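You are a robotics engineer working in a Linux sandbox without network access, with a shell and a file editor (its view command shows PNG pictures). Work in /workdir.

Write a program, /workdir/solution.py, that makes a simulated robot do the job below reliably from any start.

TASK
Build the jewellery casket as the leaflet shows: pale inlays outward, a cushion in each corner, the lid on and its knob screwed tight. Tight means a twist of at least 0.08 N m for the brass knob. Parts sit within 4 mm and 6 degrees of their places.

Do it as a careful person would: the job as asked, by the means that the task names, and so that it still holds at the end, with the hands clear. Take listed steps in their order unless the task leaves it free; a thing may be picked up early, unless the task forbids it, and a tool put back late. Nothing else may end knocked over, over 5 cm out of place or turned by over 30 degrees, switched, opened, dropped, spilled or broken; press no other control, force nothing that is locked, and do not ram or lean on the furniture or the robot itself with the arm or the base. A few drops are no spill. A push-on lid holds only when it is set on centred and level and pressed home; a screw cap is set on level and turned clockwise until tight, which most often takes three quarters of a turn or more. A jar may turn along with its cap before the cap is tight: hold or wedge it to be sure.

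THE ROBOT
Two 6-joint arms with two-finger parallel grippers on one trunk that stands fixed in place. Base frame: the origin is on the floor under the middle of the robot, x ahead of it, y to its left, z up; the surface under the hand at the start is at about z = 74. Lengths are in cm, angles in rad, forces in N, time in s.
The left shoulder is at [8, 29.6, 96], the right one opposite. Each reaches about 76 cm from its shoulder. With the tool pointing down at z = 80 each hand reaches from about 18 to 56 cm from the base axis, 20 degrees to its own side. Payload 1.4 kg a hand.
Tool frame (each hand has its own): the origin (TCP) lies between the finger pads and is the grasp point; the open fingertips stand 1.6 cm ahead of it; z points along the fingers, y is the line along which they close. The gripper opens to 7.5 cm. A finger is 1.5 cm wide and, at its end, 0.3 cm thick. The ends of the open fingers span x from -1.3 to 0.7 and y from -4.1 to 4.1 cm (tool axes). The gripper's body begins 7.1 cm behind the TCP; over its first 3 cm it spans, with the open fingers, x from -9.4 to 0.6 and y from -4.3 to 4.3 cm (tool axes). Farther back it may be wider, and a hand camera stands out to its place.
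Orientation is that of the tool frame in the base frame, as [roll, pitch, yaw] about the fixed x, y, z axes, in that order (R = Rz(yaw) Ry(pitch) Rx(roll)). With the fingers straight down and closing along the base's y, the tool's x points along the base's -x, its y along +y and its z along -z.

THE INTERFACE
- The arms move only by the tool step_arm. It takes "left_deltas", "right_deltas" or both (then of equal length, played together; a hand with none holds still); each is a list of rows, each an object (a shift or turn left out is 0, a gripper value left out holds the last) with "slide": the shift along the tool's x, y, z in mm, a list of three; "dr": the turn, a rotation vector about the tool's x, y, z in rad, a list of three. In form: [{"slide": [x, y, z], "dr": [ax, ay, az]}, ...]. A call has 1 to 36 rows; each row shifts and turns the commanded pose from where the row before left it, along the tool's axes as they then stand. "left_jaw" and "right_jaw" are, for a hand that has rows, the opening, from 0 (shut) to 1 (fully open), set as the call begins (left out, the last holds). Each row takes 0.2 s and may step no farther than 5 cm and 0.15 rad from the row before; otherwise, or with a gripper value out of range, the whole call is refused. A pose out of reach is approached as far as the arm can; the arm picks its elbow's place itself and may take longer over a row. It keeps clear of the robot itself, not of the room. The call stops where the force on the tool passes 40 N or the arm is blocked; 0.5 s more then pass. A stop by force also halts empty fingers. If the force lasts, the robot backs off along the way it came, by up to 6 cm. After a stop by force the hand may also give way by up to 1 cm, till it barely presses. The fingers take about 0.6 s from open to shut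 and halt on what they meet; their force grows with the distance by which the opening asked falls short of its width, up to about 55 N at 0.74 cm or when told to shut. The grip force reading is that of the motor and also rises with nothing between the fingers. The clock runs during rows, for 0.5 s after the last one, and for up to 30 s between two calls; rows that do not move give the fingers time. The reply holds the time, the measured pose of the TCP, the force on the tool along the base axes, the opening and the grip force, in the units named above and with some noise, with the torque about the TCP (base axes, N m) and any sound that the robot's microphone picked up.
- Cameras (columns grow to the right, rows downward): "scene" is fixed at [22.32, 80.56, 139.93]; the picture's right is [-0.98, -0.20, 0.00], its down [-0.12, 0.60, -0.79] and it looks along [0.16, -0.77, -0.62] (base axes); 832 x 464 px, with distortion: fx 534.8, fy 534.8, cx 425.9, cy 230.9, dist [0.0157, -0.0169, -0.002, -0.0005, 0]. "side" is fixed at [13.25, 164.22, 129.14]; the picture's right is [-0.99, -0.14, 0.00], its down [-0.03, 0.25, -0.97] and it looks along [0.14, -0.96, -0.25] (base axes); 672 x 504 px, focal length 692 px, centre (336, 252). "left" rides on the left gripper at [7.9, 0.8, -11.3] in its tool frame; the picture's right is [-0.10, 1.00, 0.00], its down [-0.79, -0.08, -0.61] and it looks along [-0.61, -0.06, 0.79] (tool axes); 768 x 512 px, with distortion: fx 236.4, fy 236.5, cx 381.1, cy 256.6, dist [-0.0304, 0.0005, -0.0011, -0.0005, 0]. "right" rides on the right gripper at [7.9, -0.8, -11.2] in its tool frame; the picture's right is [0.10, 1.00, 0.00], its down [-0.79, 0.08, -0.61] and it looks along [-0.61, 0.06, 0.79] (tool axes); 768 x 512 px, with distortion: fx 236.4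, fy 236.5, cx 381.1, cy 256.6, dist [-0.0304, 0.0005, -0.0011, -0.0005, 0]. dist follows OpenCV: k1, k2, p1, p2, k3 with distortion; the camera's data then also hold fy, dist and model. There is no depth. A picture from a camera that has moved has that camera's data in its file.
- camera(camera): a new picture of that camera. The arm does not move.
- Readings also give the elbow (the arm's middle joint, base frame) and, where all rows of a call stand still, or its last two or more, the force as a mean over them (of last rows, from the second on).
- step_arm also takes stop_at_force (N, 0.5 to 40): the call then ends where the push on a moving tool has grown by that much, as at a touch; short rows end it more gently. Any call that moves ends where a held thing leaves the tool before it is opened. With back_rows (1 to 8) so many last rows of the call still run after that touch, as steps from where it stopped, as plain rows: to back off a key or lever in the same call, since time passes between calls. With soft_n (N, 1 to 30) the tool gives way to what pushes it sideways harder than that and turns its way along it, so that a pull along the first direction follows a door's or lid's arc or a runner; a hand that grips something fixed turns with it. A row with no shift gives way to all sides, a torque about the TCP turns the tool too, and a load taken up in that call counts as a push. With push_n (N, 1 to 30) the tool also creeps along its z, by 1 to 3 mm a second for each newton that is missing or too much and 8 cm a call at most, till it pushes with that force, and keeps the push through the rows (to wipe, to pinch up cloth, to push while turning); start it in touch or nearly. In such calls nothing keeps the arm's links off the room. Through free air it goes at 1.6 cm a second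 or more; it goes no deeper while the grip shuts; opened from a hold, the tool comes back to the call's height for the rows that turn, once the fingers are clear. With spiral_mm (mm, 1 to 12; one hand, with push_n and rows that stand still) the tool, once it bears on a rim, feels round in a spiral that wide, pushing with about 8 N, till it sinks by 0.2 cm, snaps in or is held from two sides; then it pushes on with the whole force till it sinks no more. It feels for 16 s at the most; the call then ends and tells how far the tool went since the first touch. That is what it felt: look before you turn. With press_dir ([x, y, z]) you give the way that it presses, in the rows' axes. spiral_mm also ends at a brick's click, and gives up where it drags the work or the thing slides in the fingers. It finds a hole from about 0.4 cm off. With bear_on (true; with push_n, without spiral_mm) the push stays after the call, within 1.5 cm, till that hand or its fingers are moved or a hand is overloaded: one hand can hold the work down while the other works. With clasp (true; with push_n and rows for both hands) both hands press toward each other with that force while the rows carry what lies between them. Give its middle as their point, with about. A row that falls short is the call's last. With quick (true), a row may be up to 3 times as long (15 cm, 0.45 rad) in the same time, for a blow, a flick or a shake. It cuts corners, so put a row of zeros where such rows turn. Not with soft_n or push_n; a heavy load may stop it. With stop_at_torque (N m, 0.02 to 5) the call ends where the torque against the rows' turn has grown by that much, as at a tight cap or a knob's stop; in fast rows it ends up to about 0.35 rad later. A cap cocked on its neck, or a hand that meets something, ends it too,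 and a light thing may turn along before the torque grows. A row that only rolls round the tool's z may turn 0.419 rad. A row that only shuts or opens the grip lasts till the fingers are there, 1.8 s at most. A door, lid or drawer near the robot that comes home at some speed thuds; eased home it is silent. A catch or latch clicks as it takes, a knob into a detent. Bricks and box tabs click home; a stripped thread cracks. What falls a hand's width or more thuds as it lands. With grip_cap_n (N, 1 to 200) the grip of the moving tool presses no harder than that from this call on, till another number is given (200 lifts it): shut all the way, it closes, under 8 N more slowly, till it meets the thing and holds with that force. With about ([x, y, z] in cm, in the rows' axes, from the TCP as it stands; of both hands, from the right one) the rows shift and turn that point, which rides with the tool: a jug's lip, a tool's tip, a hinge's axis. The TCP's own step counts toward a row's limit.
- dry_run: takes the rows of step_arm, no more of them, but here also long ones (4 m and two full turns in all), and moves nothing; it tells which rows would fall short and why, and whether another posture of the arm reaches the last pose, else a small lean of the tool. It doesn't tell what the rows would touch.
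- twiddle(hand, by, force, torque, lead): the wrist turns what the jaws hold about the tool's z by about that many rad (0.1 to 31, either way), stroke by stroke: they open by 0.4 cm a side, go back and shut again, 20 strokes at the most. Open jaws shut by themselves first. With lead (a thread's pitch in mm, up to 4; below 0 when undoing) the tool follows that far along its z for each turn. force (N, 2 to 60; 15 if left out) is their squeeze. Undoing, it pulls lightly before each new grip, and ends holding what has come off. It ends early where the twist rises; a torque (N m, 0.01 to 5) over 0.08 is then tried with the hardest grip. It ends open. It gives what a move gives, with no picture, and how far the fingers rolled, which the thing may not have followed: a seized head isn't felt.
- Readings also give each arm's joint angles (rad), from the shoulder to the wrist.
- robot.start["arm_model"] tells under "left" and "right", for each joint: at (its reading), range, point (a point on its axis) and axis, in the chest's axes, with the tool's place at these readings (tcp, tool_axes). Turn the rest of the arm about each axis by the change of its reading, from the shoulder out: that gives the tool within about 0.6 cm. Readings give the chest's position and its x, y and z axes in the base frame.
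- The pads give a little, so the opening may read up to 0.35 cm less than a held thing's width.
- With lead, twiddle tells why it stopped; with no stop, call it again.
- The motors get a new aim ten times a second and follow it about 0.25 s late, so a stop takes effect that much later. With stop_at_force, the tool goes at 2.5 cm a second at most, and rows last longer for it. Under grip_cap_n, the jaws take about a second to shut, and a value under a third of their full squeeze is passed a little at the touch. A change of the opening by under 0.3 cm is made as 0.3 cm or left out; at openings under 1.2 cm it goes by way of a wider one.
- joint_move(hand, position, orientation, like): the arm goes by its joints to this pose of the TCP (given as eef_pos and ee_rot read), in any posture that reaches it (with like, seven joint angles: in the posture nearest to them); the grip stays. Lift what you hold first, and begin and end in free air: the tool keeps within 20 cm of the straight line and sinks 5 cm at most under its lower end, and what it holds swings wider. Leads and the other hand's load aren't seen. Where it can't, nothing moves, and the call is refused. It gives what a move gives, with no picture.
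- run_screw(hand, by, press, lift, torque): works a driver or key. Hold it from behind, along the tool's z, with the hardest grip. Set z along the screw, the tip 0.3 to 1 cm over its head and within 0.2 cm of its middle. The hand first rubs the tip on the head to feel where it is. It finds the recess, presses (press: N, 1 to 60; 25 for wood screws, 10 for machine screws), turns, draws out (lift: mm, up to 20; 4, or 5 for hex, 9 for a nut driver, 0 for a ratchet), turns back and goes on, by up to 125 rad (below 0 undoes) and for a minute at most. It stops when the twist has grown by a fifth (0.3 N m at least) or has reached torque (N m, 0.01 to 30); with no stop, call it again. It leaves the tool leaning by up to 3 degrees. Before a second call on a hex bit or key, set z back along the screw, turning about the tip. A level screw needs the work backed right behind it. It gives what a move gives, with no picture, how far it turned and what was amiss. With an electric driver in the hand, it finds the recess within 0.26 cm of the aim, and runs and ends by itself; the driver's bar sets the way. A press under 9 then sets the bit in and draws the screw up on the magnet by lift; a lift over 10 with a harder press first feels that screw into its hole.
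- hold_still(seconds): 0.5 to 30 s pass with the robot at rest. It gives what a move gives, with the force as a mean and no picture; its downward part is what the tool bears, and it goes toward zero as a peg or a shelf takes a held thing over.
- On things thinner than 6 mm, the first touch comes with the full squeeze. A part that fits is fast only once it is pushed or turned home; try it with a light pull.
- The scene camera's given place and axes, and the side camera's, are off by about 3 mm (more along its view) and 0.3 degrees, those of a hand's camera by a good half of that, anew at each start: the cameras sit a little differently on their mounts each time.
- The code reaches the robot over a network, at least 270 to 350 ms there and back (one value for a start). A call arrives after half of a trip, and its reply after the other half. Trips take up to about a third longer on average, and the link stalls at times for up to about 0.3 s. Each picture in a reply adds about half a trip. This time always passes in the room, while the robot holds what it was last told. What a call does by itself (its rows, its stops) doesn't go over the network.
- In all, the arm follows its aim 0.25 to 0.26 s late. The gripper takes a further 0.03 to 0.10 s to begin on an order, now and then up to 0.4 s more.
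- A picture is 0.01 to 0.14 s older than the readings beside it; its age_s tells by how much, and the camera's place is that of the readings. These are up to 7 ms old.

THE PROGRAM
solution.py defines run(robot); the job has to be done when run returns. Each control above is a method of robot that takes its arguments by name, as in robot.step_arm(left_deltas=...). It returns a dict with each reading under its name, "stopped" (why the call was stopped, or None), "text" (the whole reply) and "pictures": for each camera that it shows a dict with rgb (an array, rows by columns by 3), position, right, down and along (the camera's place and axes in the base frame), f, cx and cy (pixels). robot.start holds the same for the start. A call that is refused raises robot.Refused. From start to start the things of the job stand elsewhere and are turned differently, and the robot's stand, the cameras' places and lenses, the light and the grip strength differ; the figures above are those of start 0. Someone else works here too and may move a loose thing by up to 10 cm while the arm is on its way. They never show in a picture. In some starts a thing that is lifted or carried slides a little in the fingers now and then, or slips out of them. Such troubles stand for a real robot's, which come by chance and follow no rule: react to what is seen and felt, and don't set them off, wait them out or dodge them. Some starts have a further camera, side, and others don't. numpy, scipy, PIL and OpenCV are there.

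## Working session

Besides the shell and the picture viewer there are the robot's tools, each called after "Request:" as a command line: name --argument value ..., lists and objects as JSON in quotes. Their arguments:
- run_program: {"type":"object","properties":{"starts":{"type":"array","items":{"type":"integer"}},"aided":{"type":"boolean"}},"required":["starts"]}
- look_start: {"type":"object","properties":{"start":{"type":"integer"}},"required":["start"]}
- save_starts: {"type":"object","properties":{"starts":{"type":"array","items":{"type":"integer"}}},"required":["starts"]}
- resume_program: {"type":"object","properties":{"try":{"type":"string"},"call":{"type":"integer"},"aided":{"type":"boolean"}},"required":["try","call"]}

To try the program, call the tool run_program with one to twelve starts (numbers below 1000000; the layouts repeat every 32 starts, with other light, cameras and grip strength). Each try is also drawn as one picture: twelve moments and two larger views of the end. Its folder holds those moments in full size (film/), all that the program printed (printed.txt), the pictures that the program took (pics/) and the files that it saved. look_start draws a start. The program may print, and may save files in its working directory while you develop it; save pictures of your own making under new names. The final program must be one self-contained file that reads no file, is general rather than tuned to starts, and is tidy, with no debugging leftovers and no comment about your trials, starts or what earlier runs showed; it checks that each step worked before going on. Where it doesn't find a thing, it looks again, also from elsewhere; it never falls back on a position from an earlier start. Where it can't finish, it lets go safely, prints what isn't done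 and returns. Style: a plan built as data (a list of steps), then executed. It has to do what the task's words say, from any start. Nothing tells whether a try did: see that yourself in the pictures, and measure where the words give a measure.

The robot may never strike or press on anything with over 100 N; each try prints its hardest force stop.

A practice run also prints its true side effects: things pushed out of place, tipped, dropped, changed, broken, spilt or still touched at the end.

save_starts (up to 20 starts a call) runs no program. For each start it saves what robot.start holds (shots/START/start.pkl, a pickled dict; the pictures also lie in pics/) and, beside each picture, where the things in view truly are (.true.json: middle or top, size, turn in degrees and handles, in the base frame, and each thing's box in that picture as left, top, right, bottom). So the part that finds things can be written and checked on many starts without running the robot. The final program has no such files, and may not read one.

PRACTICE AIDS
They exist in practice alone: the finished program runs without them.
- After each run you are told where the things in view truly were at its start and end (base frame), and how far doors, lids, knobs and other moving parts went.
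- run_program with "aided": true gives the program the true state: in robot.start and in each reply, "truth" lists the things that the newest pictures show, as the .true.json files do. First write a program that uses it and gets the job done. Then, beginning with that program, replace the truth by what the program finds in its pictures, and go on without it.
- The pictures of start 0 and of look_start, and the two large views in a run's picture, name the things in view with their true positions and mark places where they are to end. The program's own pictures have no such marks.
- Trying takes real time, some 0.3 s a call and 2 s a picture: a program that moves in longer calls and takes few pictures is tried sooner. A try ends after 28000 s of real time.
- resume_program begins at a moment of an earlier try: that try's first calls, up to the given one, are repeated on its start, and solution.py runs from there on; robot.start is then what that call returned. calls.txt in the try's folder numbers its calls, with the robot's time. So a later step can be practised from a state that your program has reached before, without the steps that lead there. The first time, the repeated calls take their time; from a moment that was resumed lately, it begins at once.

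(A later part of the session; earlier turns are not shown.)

View /workdir/v/a.png

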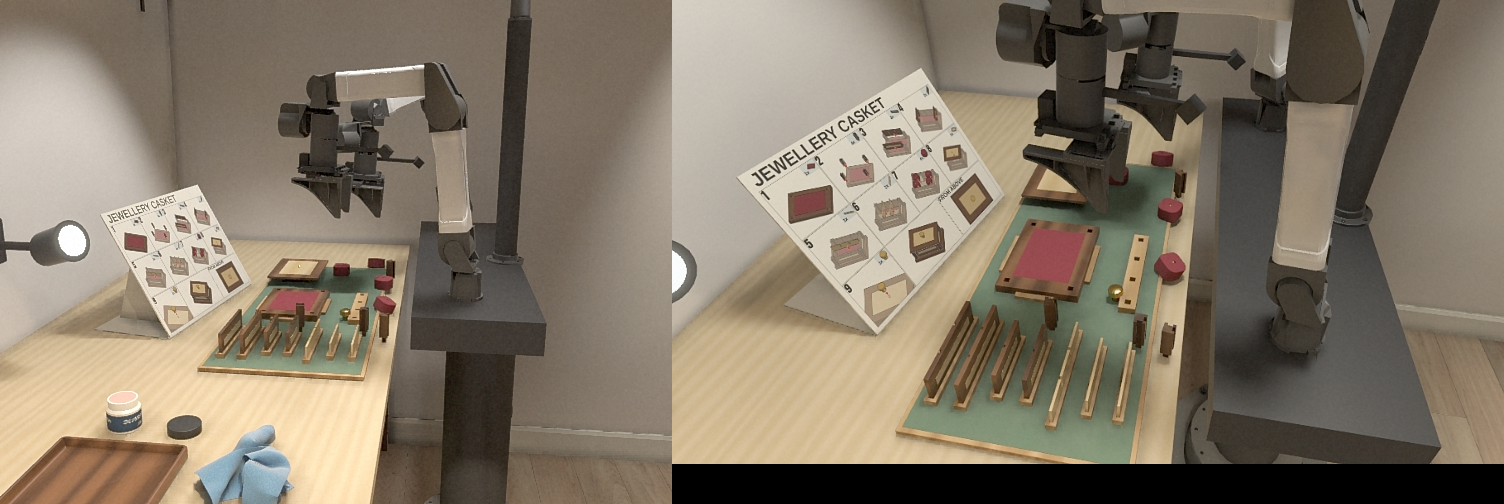

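```bash
cd /workdir && ls && wc -l src/*.py dev/*.py
```

```text
a1.py
a2.py
a3.py
a4.py
a5.py
a6.py
a7.py
a8.py
crop.py
dev
pics
rect.py
runs
shots
solution.py
src
start0
t1.py
t2.py
t3.py
truth.py
v
  158 src/arm.py
  101 src/geom.py
   66 src/kit.py
  189 src/see.py
   97 src/solid.py
   21 dev/dbg.py
   55 dev/kin0.py
   38 dev/model0.py
   61 dev/rig.py
  163 dev/vis0.py
  949 total
```

```bash
cd /workdir && cat src/geom.py src/solid.py src/kit.py
```

```text
import numpy as np
from scipy.spatial.transform import Rotation

# ---------------------------------------------------------------- geometry

X, Y, Z = np.eye(3)
DOWN = np.diag([-1., 1., -1.])
DEG = np.pi / 180


def expm(v):
    return Rotation.from_rotvec(v).as_matrix()


def logm(R):
    return Rotation.from_matrix(R).as_rotvec()


def rx(a):
    c, s = np.cos(a), np.sin(a)
    return np.array([[1, 0, 0], [0, c, -s], [0, s, c]])


def ry(a):
    c, s = np.cos(a), np.sin(a)
    return np.array([[c, 0, s], [0, 1, 0], [-s, 0, c]])


def rz(a):
    c, s = np.cos(a), np.sin(a)
    return np.array([[c, -s, 0], [s, c, 0], [0, 0, 1]])


def frame(p=(0, 0, 0), R=None):
    T = np.eye(4)
    T[:3, 3] = p
    if R is not None:
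        T[:3, :3] = R
    return T


def inv(T):
    return frame(-T[:3, :3].T @ T[:3, 3], T[:3, :3].T)


def apply(T, P):
    return np.asarray(P, float) @ T[:3, :3].T + T[:3, 3]


def moved(T, x):
    """T shifted by x[:3] and turned by x[3:] along its own axes."""
    return T @ frame(x[:3], expm(x[3:]))


def shifted(T, d):
    """T shifted along the base axes."""
    return frame(T[:3, 3] + d, T[:3, :3])


def twisted(T, x):
    """T shifted by x[:3] and turned by x[3:] along the base axes."""
    return frame(T[:3, 3] + x[:3], expm(x[3:]) @ T[:3, :3])


def twist(A, B):
    """Shift and turn, along the base axes, that take A to B."""
    return np.r_[B[:3, 3] - A[:3, 3], logm(B[:3, :3] @ A[:3, :3].T)]


def apart(A, B):
    """Distance and angle between two frames."""
    x = twist(A, B)
    return np.linalg.norm(x[:3]), np.linalg.norm(x[3:])


def between(A, B, step=1.5, turn=0.1):
    """Frames along the straight way from A (left out) to B."""
    x = twist(A, B)
    n = int(max(1, np.ceil(np.linalg.norm(x[:3]) / step), np.ceil(np.linalg.norm(x[3:]) / turn)))
    return [twisted(A, x * i / n) for i in range(1, n + 1)]


def downward(yaw=0., pitch=0., roll=0.):
    """Tool axes with the fingers down, then leant ahead (pitch), to the left (roll) and yawed."""
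    return rz(yaw) @ ry(-pitch) @ rx(roll) @ DOWN


def heading(T):
    return np.arctan2(T[1, 0], T[0, 0])


def wrapped(a):
    return (a + np.pi) % (2 * np.pi) - np.pi


def unit(v):
    return v / (np.linalg.norm(v, axis=-1, keepdims=True) + 1e-12)


def grid(*axes):
    return np.stack(np.meshgrid(*axes, indexing='ij'), -1).reshape(-1, len(axes))
from geom import *

# ---------------------------------------------------------------- solids made of boxes

AIR, TABLE, BEECH, FELT, WALNUT, VELVET, MAPLE, BRASS, UNKNOWN = range(9)
COLOURS = np.array([(1, 1, 1), (215, 185, 125), (215, 170, 105), (75, 110, 75), (115, 72, 42),
                    (145, 45, 52), (220, 190, 125), (190, 150, 50), (128, 128, 128)], float)


def box(x, y, z, material=AIR):
    """Each extent is a half width about zero or a pair of bounds."""
    spans = np.array([(-a, a) if np.isscalar(a) else sorted(a) for a in (x, y, z)], float)
    return spans[:, 0], spans[:, 1], material


def cut(solid, *voids):
    """The boxes that are left of a box once the voids are taken out of it."""
    boxes = [solid]
    for void_lo, void_hi, _ in voids:
        left = []
        for lo, hi, material in boxes:
            if (np.minimum(hi, void_hi) - np.maximum(lo, void_lo) <= 1e-6).any():
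                left.append((lo, hi, material))
                continue
            for a in (2, 0, 1):
                axis = np.arange(3) == a
                if void_lo[a] > lo[a] + 1e-6:
                    left.append((lo, np.where(axis, void_lo, hi), material))
                    lo = np.where(axis, void_lo, lo)
                if void_hi[a] < hi[a] - 1e-6:
                    left.append((np.where(axis, void_hi, lo), hi, material))
                    hi = np.where(axis, void_hi, hi)
        boxes = left
    return boxes


class Shape:
    """A union of boxes, with sample points (P) and directions (D) along its edges."""

    def __init__(self, boxes, spacing=0.5):
        self.lo, self.hi, self.mat = (np.array(column) for column in zip(*boxes))
        self.bounds = np.array([self.lo.min(0), self.hi.max(0)])
        points, axes = [], []
        for lo, size in zip(self.lo, self.hi - self.lo):
            for a in np.flatnonzero((size > 0.12) & (size < 100)):
                n = int(max(1, round(min(size[a] / spacing, 1.7 * (size[a] / spacing) ** 0.75))))
                points.append(lo + size * np.roll(grid((np.arange(n) + 0.5) / n, (0, 1), (0, 1)), a, 1))
                axes += [a] * 4 * n
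        P, A, E = np.vstack(points), np.array(axes), np.eye(3)
        around = np.sort([self.material(P + 0.02 * (u * E[(A + 1) % 3] + v * E[(A + 2) % 3]))
                          for u in (-1, 1) for v in (-1, 1)], 0)
        air = (around == AIR).sum(0)
        keep = np.flatnonzero((air == 1) | (air == 3) | ((air == 2) & (around[2] != around[3])))
        keep = keep[np.unique(np.round(2 * P[keep] / spacing + 0.13), axis=0, return_index=True)[1]]
        self.P, self.D = P[keep], E[A[keep]]

    def material(self, P):
        inside = ((P[:, None] > self.lo) & (P[:, None] < self.hi)).all(2)
        return np.where(inside.any(1), self.mat[::-1][inside[:, ::-1].argmax(1)], AIR)

    def cast(self, origin, rays):
        """The rays that hit, with the length, material and face axis of each hit."""
        k = 1 / np.where(np.abs(rays) < 1e-9, 1e-9, rays).T
        a, b = (self.bounds - origin)[:, :, None] * k
        near = np.flatnonzero(np.minimum(a, b).max(0) < np.maximum(a, b).min(0))
        k = k[:, near]
        best, mat, axis = np.full(len(near), np.inf), np.zeros(len(near), int), np.zeros(len(near), int)
        for lo, hi, material in zip(self.lo - origin, self.hi - origin, self.mat) if len(near) else ():
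            a, b = lo[:, None] * k, hi[:, None] * k
            enter = np.minimum(a, b)
            t = enter.max(0)
            hit = np.flatnonzero((t < np.maximum(a, b).min(0)) & (t > 0) & (t < best + 1e-4))
            best[hit], mat[hit], axis[hit] = t[hit], material, enter[:, hit].argmax(0)
        ok = np.isfinite(best)
        return near[ok], best[ok], mat[ok], axis[ok]


class Body:
    """A named shape at a pose T in the base frame."""

    def __init__(self, name, shape, T):
        self.name, self.shape, self.T = name, shape, T


def cast(bodies, origin, rays):
    """For each ray: length to the first hit, its material, the body's number and the normal."""
    n = len(rays)
    length, mat, who, normal = np.full(n, 1e4), np.full(n, UNKNOWN), np.full(n, -1), np.zeros((n, 3))
    for j, body in enumerate(bodies):
        R = body.T[:3, :3]
        local = rays @ R
        hits = body.shape.cast((origin - body.T[:3, 3]) @ R, local)
        nearer = hits[1] < length[hits[0]]
        i, t, material, axis = (column[nearer] for column in hits)
        length[i], mat[i], who[i] = t, material, j
        normal[i] = -np.sign(local[i, axis])[:, None] * R.T[axis]
    return length, mat, who, normal
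from solid import *

# ---------------------------------------------------------------- the kit
# The bench frame has its origin on the floor under the middle of the casket's base.

TABLE_Z, MAT_Z, FLOOR_Z, RIM_Z = 74.0, 75.1, 76.7, 81.7
MAT_X, MAT_Y = (-20.5, 11.5), 37.0
HOLE_X, HOLE_Y, SLOT_Y = 5.6, 8.0, 2.6
POST_HALF, POST_TALL, TENON_TALL = 0.89, 6.25, 1.25
PANEL_HALF, PANEL_TALL, DIVIDER_HALF, DIVIDER_TALL = 0.35, 5.0, 0.2, 3.4
STRIP_X, STRIP_Z, STRIP_HOLES = -15.5, 76.4, (-7.5, -2.0, 3.5, 9.0)
RACK_X, RACK_PITCH, RACK_Y, RACK_Z = 8.4, 4.3, 24.5, 76.08
LID_REST, LID_PLUG, LID_TOP, STUD_TOP = (3.7, -25.0, 76.5), 0.7, 1.28, 2.0
CUSHION_HALF, CUSHION_TALL = 2.15, 2.8
CORNERS = ((1, 1), (-1, 1), (-1, -1), (1, -1))


def panel_shape(half_length, grooves):
    """Lies along y with its inlay facing -x and its origin in the middle of its lower edge."""
    voids = [box((0.06, 1), (y - 0.255, y + 0.255), 9) for y in grooves]
    return Shape(cut(box(PANEL_HALF, half_length, (0, PANEL_TALL), WALNUT), *voids)
                 + [box((-PANEL_HALF, -0.3), half_length - 1.58, (1.76, 3.27), MAPLE)])


def divider_shape(half_length, slots, slot_z):
    voids = [box(1, (y - 0.255, y + 0.255), slot_z) for y in slots]
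    return Shape(cut(box(DIVIDER_HALF, half_length, (0, DIVIDER_TALL), MAPLE), *voids))


# A post has its origin at the tip of its tenon and its grooves in the faces toward -x and -y.
POST = Shape(cut(box(POST_HALF, POST_HALF, (TENON_TALL, POST_TALL), WALNUT),
                 box((-2, -0.5), 0.4, 9), box(0.4, (-2, -0.5), 9))
             + [box(0.43, 0.43, (0, TENON_TALL), WALNUT)], 0.3)
LONG_PANEL = panel_shape(7.44, (-SLOT_Y, SLOT_Y))
SHORT_PANEL = panel_shape(5.04, (0,))
LONG_DIVIDER = divider_shape(7.88, (-SLOT_Y, SLOT_Y), (1.67, 9))
CROSS_DIVIDER = divider_shape(5.48, (0,), (-9, 1.73))
RACKED = (LONG_PANEL, LONG_PANEL, SHORT_PANEL, SHORT_PANEL, LONG_DIVIDER, CROSS_DIVIDER, CROSS_DIVIDER)
LID = Shape([box(4.6, 7.0, (0, LID_PLUG), WALNUT), box(6.76, 9.19, (LID_PLUG, LID_TOP), WALNUT),
             box(4.21, 6.6, (LID_TOP - 0.05, LID_TOP), MAPLE)])
CUSHION = Shape([box(CUSHION_HALF, CUSHION_HALF, (0, CUSHION_TALL), UNKNOWN)])
KNOB = Shape([box(1.5, 1.5, (0, 2.6), UNKNOWN)])


def bench_shape():
    """The table, the mat, and what is fixed on it: base, cleats, holed strip and rack."""
    boxes = [box(150, 150, (70, TABLE_Z), TABLE), box(MAT_X, MAT_Y, (TABLE_Z, 75.03), BEECH),
             box((MAT_X[0] + 0.74, MAT_X[1] - 0.74), MAT_Y - 0.73, (74.5, 75.15), FELT)]
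    holes = [box((a * HOLE_X - 0.47, a * HOLE_X + 0.47), (b * HOLE_Y - 0.47, b * HOLE_Y + 0.47), 99)
             for a, b in CORNERS]
    boxes += cut(box(7.19, 9.59, (MAT_Z, FLOOR_Z), WALNUT), *holes)
    boxes.append(box(5.0, 6.9, (FLOOR_Z - 0.1, FLOOR_Z), VELVET))
    for a in (-1, 1):
        boxes += [box((a * 7.27, a * 8.25), 4.99, (MAT_Z, 75.87), BEECH),
                  box(3.49, (a * 9.67, a * 10.65), (MAT_Z, 75.87), BEECH)]
    holes = [box((STRIP_X - 0.48, STRIP_X + 0.48), (y - 0.48, y + 0.48), 99) for y in STRIP_HOLES]
    boxes += cut(box((STRIP_X - 1.41, STRIP_X + 1.41), (-8.91, 10.41), (MAT_Z, STRIP_Z), BEECH), *holes)
    for k, shape in enumerate(RACKED):
        middle, half = np.array([RACK_X - k * RACK_PITCH, RACK_Y]), shape.bounds[1, :2]
        outer, inner = half + (0.54, 0.6), half + 0.05
        boxes += cut(box(*zip(middle - outer, middle + outer), (MAT_Z, RACK_Z), BEECH),
                     box(*zip(middle - inner, middle + inner), 99))
    return Shape(boxes)


BENCH = bench_shape()
```

```bash
cd /workdir && cat src/see.py src/arm.py
```

```text
import cv2
from kit import *

# ---------------------------------------------------------------- fitting the model to pictures

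# Slices through a finger in the tool frame: z, least x, greatest x, inner y, outer y.
FINGER = np.array([(1.6, -0.5, 0.7, 0.0, 0.3), (0.0, -2.0, 0.8, 0.07, 0.87), (-2.0, -4.0, 0.85, 0.16, 1.66),
                   (-4.3, -8.5, 1.0, 0.26, 2.76), (-6.9, -9.2, 0.7, 0.3, 2.8)])


class View:
    """A picture, with the camera's pose as told and as fitted (T)."""

    def __init__(self, picture):
        self.rgb = picture['rgb'].astype(np.float32)
        self.h, self.w = self.rgb.shape[:2]
        self.f = np.array([picture['f'], picture.get('fy', picture['f'])])
        self.c = np.array([picture['cx'], picture['cy']])
        self.dist = np.array(picture.get('dist', np.zeros(5)), float)
        U, _, V = np.linalg.svd(np.stack([picture['right'], picture['down'], picture['along']], 1))
        self.told = self.T = frame(picture['position'], U @ V)
        self.mask = np.zeros((self.h, self.w), bool)

    def pixels(self, C):
        """Pixels of points given in the camera's frame."""
        xy = np.clip(C[..., :2] / np.maximum(C[..., 2:], 1e-3), -2.6, 2.6)
        x, y = xy[..., 0], xy[..., 1]
        k1, k2, p1, p2, k3 = self.dist
        r = x * x + y * y
        g = 1 + r * (k1 + r * (k2 + r * k3))
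        return np.stack([x * g + 2 * p1 * x * y + p2 * (r + 2 * x * x),
                         y * g + p1 * (r + 2 * y * y) + 2 * p2 * x * y], -1) * self.f + self.c

    def project(self, P):
        return self.pixels(apply(inv(self.T), P))

    def rays(self, uv):
        C = np.ones((len(uv), 3))
        C[:, :2] = (uv - self.c) / self.f
        for _ in range(4):
            C[:, :2] += (uv - self.pixels(C)) / self.f
        return C @ self.T[:3, :3].T

    def shows(self, P, margin=3):
        """Which points lie inside the picture and off the masked part."""
        C = apply(inv(self.T), P)
        uv = self.pixels(C)
        spread = np.linalg.norm(C[:, :2] / np.maximum(C[:, 2:], 1e-3) * self.f / (self.w, self.h), axis=1)
        ok = ((C[:, 2] > 2) & (spread < 0.9) & (uv > margin).all(1)
              & (uv < (self.w - 1 - margin, self.h - 1 - margin)).all(1))
        u, v = np.round(uv[ok]).astype(int).T
        ok[ok] = ~self.mask[v, u]
        return ok

    def sample(self, uv, image=None):
        uv = uv.astype(np.float32)
        return cv2.remap(self.rgb if image is None else image, uv[..., 0], uv[..., 1],
                         cv2.INTER_LINEAR, borderMode=cv2.BORDER_REPLICATE)

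    def mask_gripper(self, mount, gap):
        """Masks the hand's own fingers and body; mount is the camera's pose in the tool frame."""
        mask = np.zeros((self.h, self.w), np.uint8)
        solids = [grid((-9, 1.0), (-5, 5), (-7.5, -5.7)), grid((-8, 0.8), (-3.6, 3.6), (-13, -7))]
        for side in (-1, 1):
            rings = [grid(s[1:3], side * (gap / 2 + s[3:]), s[:1]) for s in FINGER]
            solids += [np.vstack(pair) for pair in zip(rings, rings[1:])]
        for P in solids:
            uv = np.round(self.pixels(apply(inv(mount), P))).astype(np.int32)
            cv2.fillConvexPoly(mask, cv2.convexHull(uv), 1)
        self.mask = cv2.dilate(mask, np.ones((9, 9))) > 0


def tone(colour):
    """Log brightness and red-green balance: what edges are told by."""
    level = np.log(colour + 12)
    return np.stack([level.mean(-1), 2.5 * (level[..., 1] - level[..., 0])], -1)


def visible_edges(view, bodies, wanted, room=2.0):
    """Edge points of the wanted bodies that show a clean step, with their normals and that step."""
    P = np.vstack([apply(b.T, b.shape.P) for b in wanted])
    D = np.vstack([b.shape.D @ b.T[:3, :3].T for b in wanted])
    eye = view.T[:3, 3]
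    i = np.flatnonzero(view.shows(P))
    rays = P[i] - eye
    i = i[cast(bodies, eye, rays)[0] > 1 - 0.03 / np.linalg.norm(rays, axis=1)]
    uv = view.project(P[i])
    normal = unit(view.project(P[i] + 0.01 * D[i]) - uv)[:, ::-1] * (1, -1)
    probes = uv[:, None] + np.array([-room, -0.25, 0.25, room])[:, None] * normal[:, None]
    _, mat, _, N = cast(bodies, eye, view.rays(probes.reshape(-1, 2)))
    mat, N = mat.reshape(-1, 4), N.reshape(-1, 4, 3)
    even = ((mat[:, ::2] == mat[:, 1::2]) & ((N[:, ::2] * N[:, 1::2]).sum(2) > 0.9)).all(1)
    shade = tone(COLOURS[mat[:, 1:3]] * (0.55 + 0.45 * N[:, 1:3, 2:].clip(-0.5, 1)))
    step = shade[:, 1] - shade[:, 0]
    ok = even & (np.linalg.norm(step, axis=1) > 0.2) & (mat != UNKNOWN).all(1)
    return P[i][ok], normal[ok], step[ok]


def find_edges(view, P, normal, step, reach):
    """Searches along each normal for the expected step; gives its pixel and a weight."""
    def profile(at, offsets):
        line = at[:, None] + offsets[:, None] * normal[:, None]
        return sum(view.sample(line + a * normal[:, None, ::-1] * (-1, 1)) for a in (-1.2, 0, 1.2)) / 3

    if not len(P):
        return np.zeros((0, 2)), np.zeros(0)
    pitch, k = (0.5, 3) if reach < 9 else (1.0, 2)
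    n = round(reach / pitch) + k + 1
    offsets, at = np.arange(-n, n + 1) * pitch, view.project(P)
    tones = tone(profile(at, offsets))
    rise, e = tones[:, 2 * k:] - tones[:, :-2 * k], unit(step)[:, None]
    score = (rise * e).sum(2) - 0.4 * np.abs(rise[..., 0] * e[..., 1] - rise[..., 1] * e[..., 0])
    offsets, peak = offsets[k:-k], np.zeros(score.shape, bool)
    peak[:, 1:-1] = (score[:, 1:-1] >= score[:, :-2]) & (score[:, 1:-1] > score[:, 2:])
    worth = np.minimum(score / np.linalg.norm(step, axis=1)[:, None], 1) * np.exp(-0.5 * (offsets / reach) ** 2)
    worth = np.where(peak & (score > 0.12), worth, 0)
    at, worth = at + offsets[worth.argmax(1), None] * normal, worth.max(1)
    near = np.arange(-5, 6) * 0.5
    for _ in range(2 if reach < 9 else 0):
        c = profile(at, near)
        w = np.maximum((np.diff(c, axis=1) * (c[:, 8] - c[:, 2])[:, None]).sum(2), 0) ** 2 * np.hanning(12)[1:-1]
        at = at + ((w * (near[1:] - 0.25)).sum(1) / (w.sum(1) + 1e-9))[:, None] * normal
    return at, np.where(worth > 0.2, np.minimum(1.5 * worth, 1), 0)


def align(thing, views, bodies, wanted, sigma, reaches, prior=None):
    """Moves thing (a view, or the one wanted body) till the wanted edges lie on those in the views.

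    sigma is how far it may be from the prior along and about its own axes, as six numbers or as a
    root of their covariance. Gives the share of edge points that match, and how many do.
    """
    prior = thing.T if prior is None else prior
    root = np.linalg.inv(np.diag(sigma) if np.ndim(sigma) == 1 else sigma)

    def misses(T):
        out = []
        for view, (P, normal, at) in zip(views, found):
            to_camera = inv(T) if thing is view else inv(view.T) @ T @ inv(start)
            out.append(((view.pixels(apply(to_camera, P)) - at) * normal).sum(1))
        return np.concatenate(out)

    for reach in reaches:
        start, found, weight = thing.T, [], []
        for view in views:
            P, normal, step = visible_edges(view, bodies, wanted)
            at, w = find_edges(view, P, normal, step, reach)
            found.append((P, normal, at))
            weight.append(w)
        weight = np.concatenate(weight)
        if weight.sum() < 4:
            return 0., 0
        for scale in (reach / 2, reach / 3, reach / 5, max(reach / 8, 0.4)):
            r = misses(thing.T)
            J = np.stack([(misses(moved(thing.T, 1e-4 * d)) - r) / 1e-4 for d in np.eye(6)], 1)
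            w = weight / (1 + (r / scale) ** 2) ** 2 / max(scale, 0.7) ** 2
            off = twist(np.eye(4), inv(prior) @ thing.T)
            thing.T = moved(thing.T, -np.linalg.solve(J.T @ (J * w[:, None]) + root.T @ root,
                                                      J.T @ (w * r) + root.T @ root @ off))
    matched = (np.abs(misses(thing.T)) < 1) & (weight > 0)
    return matched.mean(), matched.sum()


def felt_and_velvet(view):
    """How green and how red each pixel is, each from 0 to 1."""
    r, g, b = np.moveaxis(np.log(cv2.GaussianBlur(view.rgb, (0, 0), 1.2) + 6), -1, 0)
    return np.dstack([np.minimum(g - r + 0.03, g - b - 0.05) / 0.08, (r - 2 * g + b - 0.5) / 0.2]).clip(0, 1)


def aim_roughly(view, bodies, span=0.14):
    """Turns the camera till felt and velvet lie where the picture has them."""
    uv = grid(np.arange(4, view.w, 9), np.arange(4, view.h, 9))
    rays = view.rays(uv[~view.mask[uv[:, 1], uv[:, 0]]].astype(float))
    length, mat, _, _ = cast(bodies, view.T[:3, 3], rays)
    known = (mat != UNKNOWN) & (length < 90)
    if known.sum() < 50:
        return
    P = (view.T[:3, 3] + length[:, None] * rays)[known]
    want = np.stack([np.where(mat[known] == FELT, 1, -1), np.where(mat[known] == VELVET, 2, -1)], 1)
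    maps = np.dstack([cv2.GaussianBlur(felt_and_velvet(view), (0, 0), 3), np.ones((view.h, view.w))])
    maps[view.mask] = 0
    maps = np.pad(maps[1:-1, 1:-1], ((1, 1), (1, 1), (0, 0))).astype(np.float32)

    def score(T):
        m = view.sample(view.pixels(apply(inv(T), P))[None], maps)[0]
        return ((2 * m[:, :2] - m[:, 2:]) * want).sum() / max(m[:, 2].sum(), 0.7 * len(P))

    for step, n in ((span / 3, 3), (span / 7, 1), (span / 14, 1)):
        turns = grid(*[np.arange(-n, n + 1) * step] * 3)
        view.T = max((moved(view.T, np.r_[0, 0, 0, turn]) for turn in turns), key=score)
from geom import *

# ---------------------------------------------------------------- the arms

# How far each joint's command leads its reading while it turns up, and while it turns down (rad).
LEAD_UP = np.array([0.006, 0.023, 0.012, 0.014, 0.016, 0.014])
LEAD_DOWN = np.array([-0.007, -0.030, -0.022, -0.015, -0.015, -0.014])
BACKLASH = np.array([0.0033, 0.001, 0.001, 0.001, 0.003, 0.0015])


class Chain:
    """Closed-form kinematics of one arm: swing, shoulder, elbow, wrist pitch, wrist lean and roll."""

    def __init__(self, model, chest):
        points, axes = np.array(model['point']) + chest, np.array(model['axis'])
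        tool = frame(np.array(model['tcp']) + chest, np.array(model['tool_axes']).T)
        wrist = points[5] + axes[5] * ((points[6] - points[5]) @ axes[5])
        self.base = np.r_[points[0, :2], points[1, 2]]
        self.offset = np.linalg.norm((points[1] - points[0])[:2])
        self.links = np.linalg.norm(np.diff([points[1], points[3], points[4], wrist], axis=0), axis=1)
        self.wrist = apply(inv(tool), wrist)
        self.q0, self.at = self.inverse(tool), np.delete(model['at'], 2)
        self.sign = np.sign((self.joints(self.q0)[1] * np.delete(axes, 2, 0)).sum(1))
        span = np.delete(model['range'], 2, 0) - self.at[:, None]
        self.limits = np.sort(self.q0[:, None] + self.sign[:, None] * span, 1)

    def joints(self, q):
        """A point on each joint's axis, those axes, and the tool's pose."""
        swing, pitch = rz(q[0]), np.cumsum(q[1:4])
        steps = np.stack([self.links * np.sin(pitch), np.zeros(3), self.links * np.cos(pitch)], 1)
        points = self.base + np.cumsum(np.vstack([self.offset * X, steps]), 0) @ swing.T
        hand = swing @ ry(pitch[2] - np.pi)
        R = hand @ rx(q[4]) @ DOWN @ rz(q[5])
        return (np.vstack([self.base, points, points[3]]), np.array([Z, *[swing[:, 1]] * 3, hand[:, 0], R[:, 2]]),
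                frame(points[3] - R @ self.wrist, R))

    def forward(self, q):
        return self.joints(q)[2]

    def jacobian(self, q):
        points, axes, T = self.joints(q)
        return np.hstack([np.cross(axes, T[:3, 3] - points), axes]).T

    def inverse(self, T):
        """Joints for a pose; beyond reach the elbow's angle comes out negative."""
        wrist = apply(T, self.wrist) - self.base
        swing = np.arctan2(wrist[1], wrist[0])
        M = rz(-swing) @ T[:3, :3]
        pitch, lean = np.arctan2(M[0, 2], M[2, 2]) % (2 * np.pi), np.arcsin(np.clip(M[1, 2], -1, 1))
        upper, fore, last = self.links
        out = np.hypot(*wrist[:2]) - self.offset - last * np.sin(pitch)
        up = wrist[2] - last * np.cos(pitch)
        bend = (out * out + up * up - upper ** 2 - fore ** 2) / (2 * upper * fore)
        elbow = np.arccos(max(bend, -1)) if bend <= 1 else -np.sqrt(2 * (bend - 1))
        shoulder = np.arctan2(out, up) - np.arctan2(fore * np.sin(elbow), upper + fore * np.cos(elbow))
        roll = heading((ry(pitch - np.pi) @ rx(lean) @ DOWN).T @ M)
        return np.array([swing, shoulder, elbow, pitch - shoulder - elbow, lean, roll])


class Calibration:
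    """Learns from the hand's camera where the tool truly is for given joint readings."""

    # Joint offsets, tool shift, stand shift, backlash, sag, stand tilt, joint gains.
    SIGMA = np.repeat([0.05, 1.0, 0.7, 0.001, 0.01, 0.005, 0.01], [6, 3, 3, 6, 5, 2, 6])
    WEIGHT = np.repeat([12., 250.], 3)
    TYPICAL = np.array([0, 0.8, 1.3, 1.0, 0, 0])

    def __init__(self, chain):
        self.chain, self.theta = chain, np.zeros(len(self.SIGMA))
        self.sights, self.latest = [], None

    def features(self, q, slack):
        J, T, pitch = self.chain.jacobian(q), self.chain.forward(q), np.sin(np.cumsum(q[1:4]))
        ahead, aside, _ = T[:3, 2] @ rz(q[0])
        sag = J[:, [1, 1, 2, 3, 4]] * (pitch[0], pitch[1], pitch[1], 0.3 * pitch[2] + 0.7 * ahead, aside)
        T = twisted(T, -J @ (slack * BACKLASH * (1, 0, 0, 0, 1, 1)))
        return T, np.hstack([J, np.vstack([T[:3, :3], np.zeros((3, 3))]), np.eye(6)[:, :3], J * slack, sag,
                             np.eye(6)[:, 3:5], J * (q - self.TYPICAL)]) * self.SIGMA

    def tool(self, q, slack):
        T, F = self.features(q, slack)
        error = F @ self.theta
        if self.latest is not None:
            where, rest = self.latest
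            distance, angle = apart(where, T)
            error = error + rest * np.exp(-(distance / 12) ** 2 - (angle / 0.5) ** 2)
        return twisted(T, error)

    def learn(self, q, slack, true):
        T, F = self.features(q, slack)
        error = twist(T, true)
        self.sights = [s for s in self.sights if (np.array(apart(s[0], T)) > (1.0, 0.1)).any()]
        self.sights.append((T, F * self.WEIGHT[:, None], error * self.WEIGHT))
        A, y = np.vstack([s[1] for s in self.sights]), np.concatenate([s[2] for s in self.sights])
        self.theta = np.linalg.solve(A.T @ A + np.eye(A.shape[1]), A.T @ y)
        self.latest = T, error - F @ self.theta


class Arm:
    """One arm: keeps track of its command and moves the tool by its true pose."""

    def __init__(self, robot, side):
        self.robot, self.side = robot, side
        self.chain = Chain(robot.start['arm_model'][side], np.array(robot.start['chest position']))
        self.calibration = Calibration(self.chain)
        self.q, self.slack = self.chain.q0, np.zeros(6)
        self.take(robot.start)
        self.command = self.q

    def take(self, reply):
        """Reads a reply: the position is steady, the angles are not, so the two are blended."""
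        side, self.reply = self.side, reply
        self.read = frame(reply[side + '_eef_pos'], Rotation.from_euler('xyz', reply[side + '_ee_rot']).as_matrix())
        chain = self.chain
        q = chain.q0 + chain.sign * (np.delete(reply[side + '_joint angles'], 2) - chain.at)
        weight = np.repeat([1 / 0.006, 1 / 0.001], 3)
        A = np.vstack([chain.jacobian(q) * weight[:, None], np.eye(6) / 0.001])
        q = q + np.linalg.lstsq(A, np.r_[twist(chain.forward(q), self.read) * weight, np.zeros(6)], rcond=None)[0]
        self.slack = np.clip(self.slack + (q - self.q) / BACKLASH, -1, 1)
        self.q = q
        self.gap, self.squeeze = reply[side + '_finger_gap'], reply[side + '_finger_force']
        self.force = np.array(reply[side + '_contact_force'])

    @property
    def tool(self):
        return self.calibration.tool(self.q, self.slack)

    def joints_for(self, T, slack=None):
        """The joint readings at which the tool truly is at T."""
        slack, aim = self.slack if slack is None else slack, T
        for _ in range(4):
            q = self.chain.inverse(aim)
            aim = twisted(aim, twist(self.calibration.tool(q, slack), T))
        return self.chain.inverse(aim)

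    def lead(self, q, way):
        """How far the command must be ahead for each joint to turn that way; way 0 is at ease."""
        load = np.ones(6)
        load[1] = np.hypot(*(apply(self.chain.forward(q), self.chain.wrist) - self.chain.base)[:2]) / 45
        return load * ((LEAD_UP + LEAD_DOWN) + (LEAD_UP - LEAD_DOWN) * np.clip(way, -1, 1)) / 2

    def send(self, commands, jaw=None, **options):
        """Plays joint commands as rows, one each."""
        rows, last = [], self.chain.forward(self.command)
        for q in commands:
            T = self.chain.forward(q)
            for step in between(last, T, 4.8, 0.145):
                x = twist(np.eye(4), inv(last) @ step)
                rows.append({'slide': (10 * x[:3]).tolist(), 'dr': x[3:].tolist()})
                last = step
        if jaw is not None:
            options[self.side + '_jaw'] = float(np.clip(jaw / 7.5, 0, 1))
        for i in range(0, len(rows), 36):
            self.take(self.robot.step_arm(**{self.side + '_deltas': rows[i:i + 36]}, **options))
            if self.reply['stopped']:
                break
        self.command = commands[-1]
        return self.reply
```

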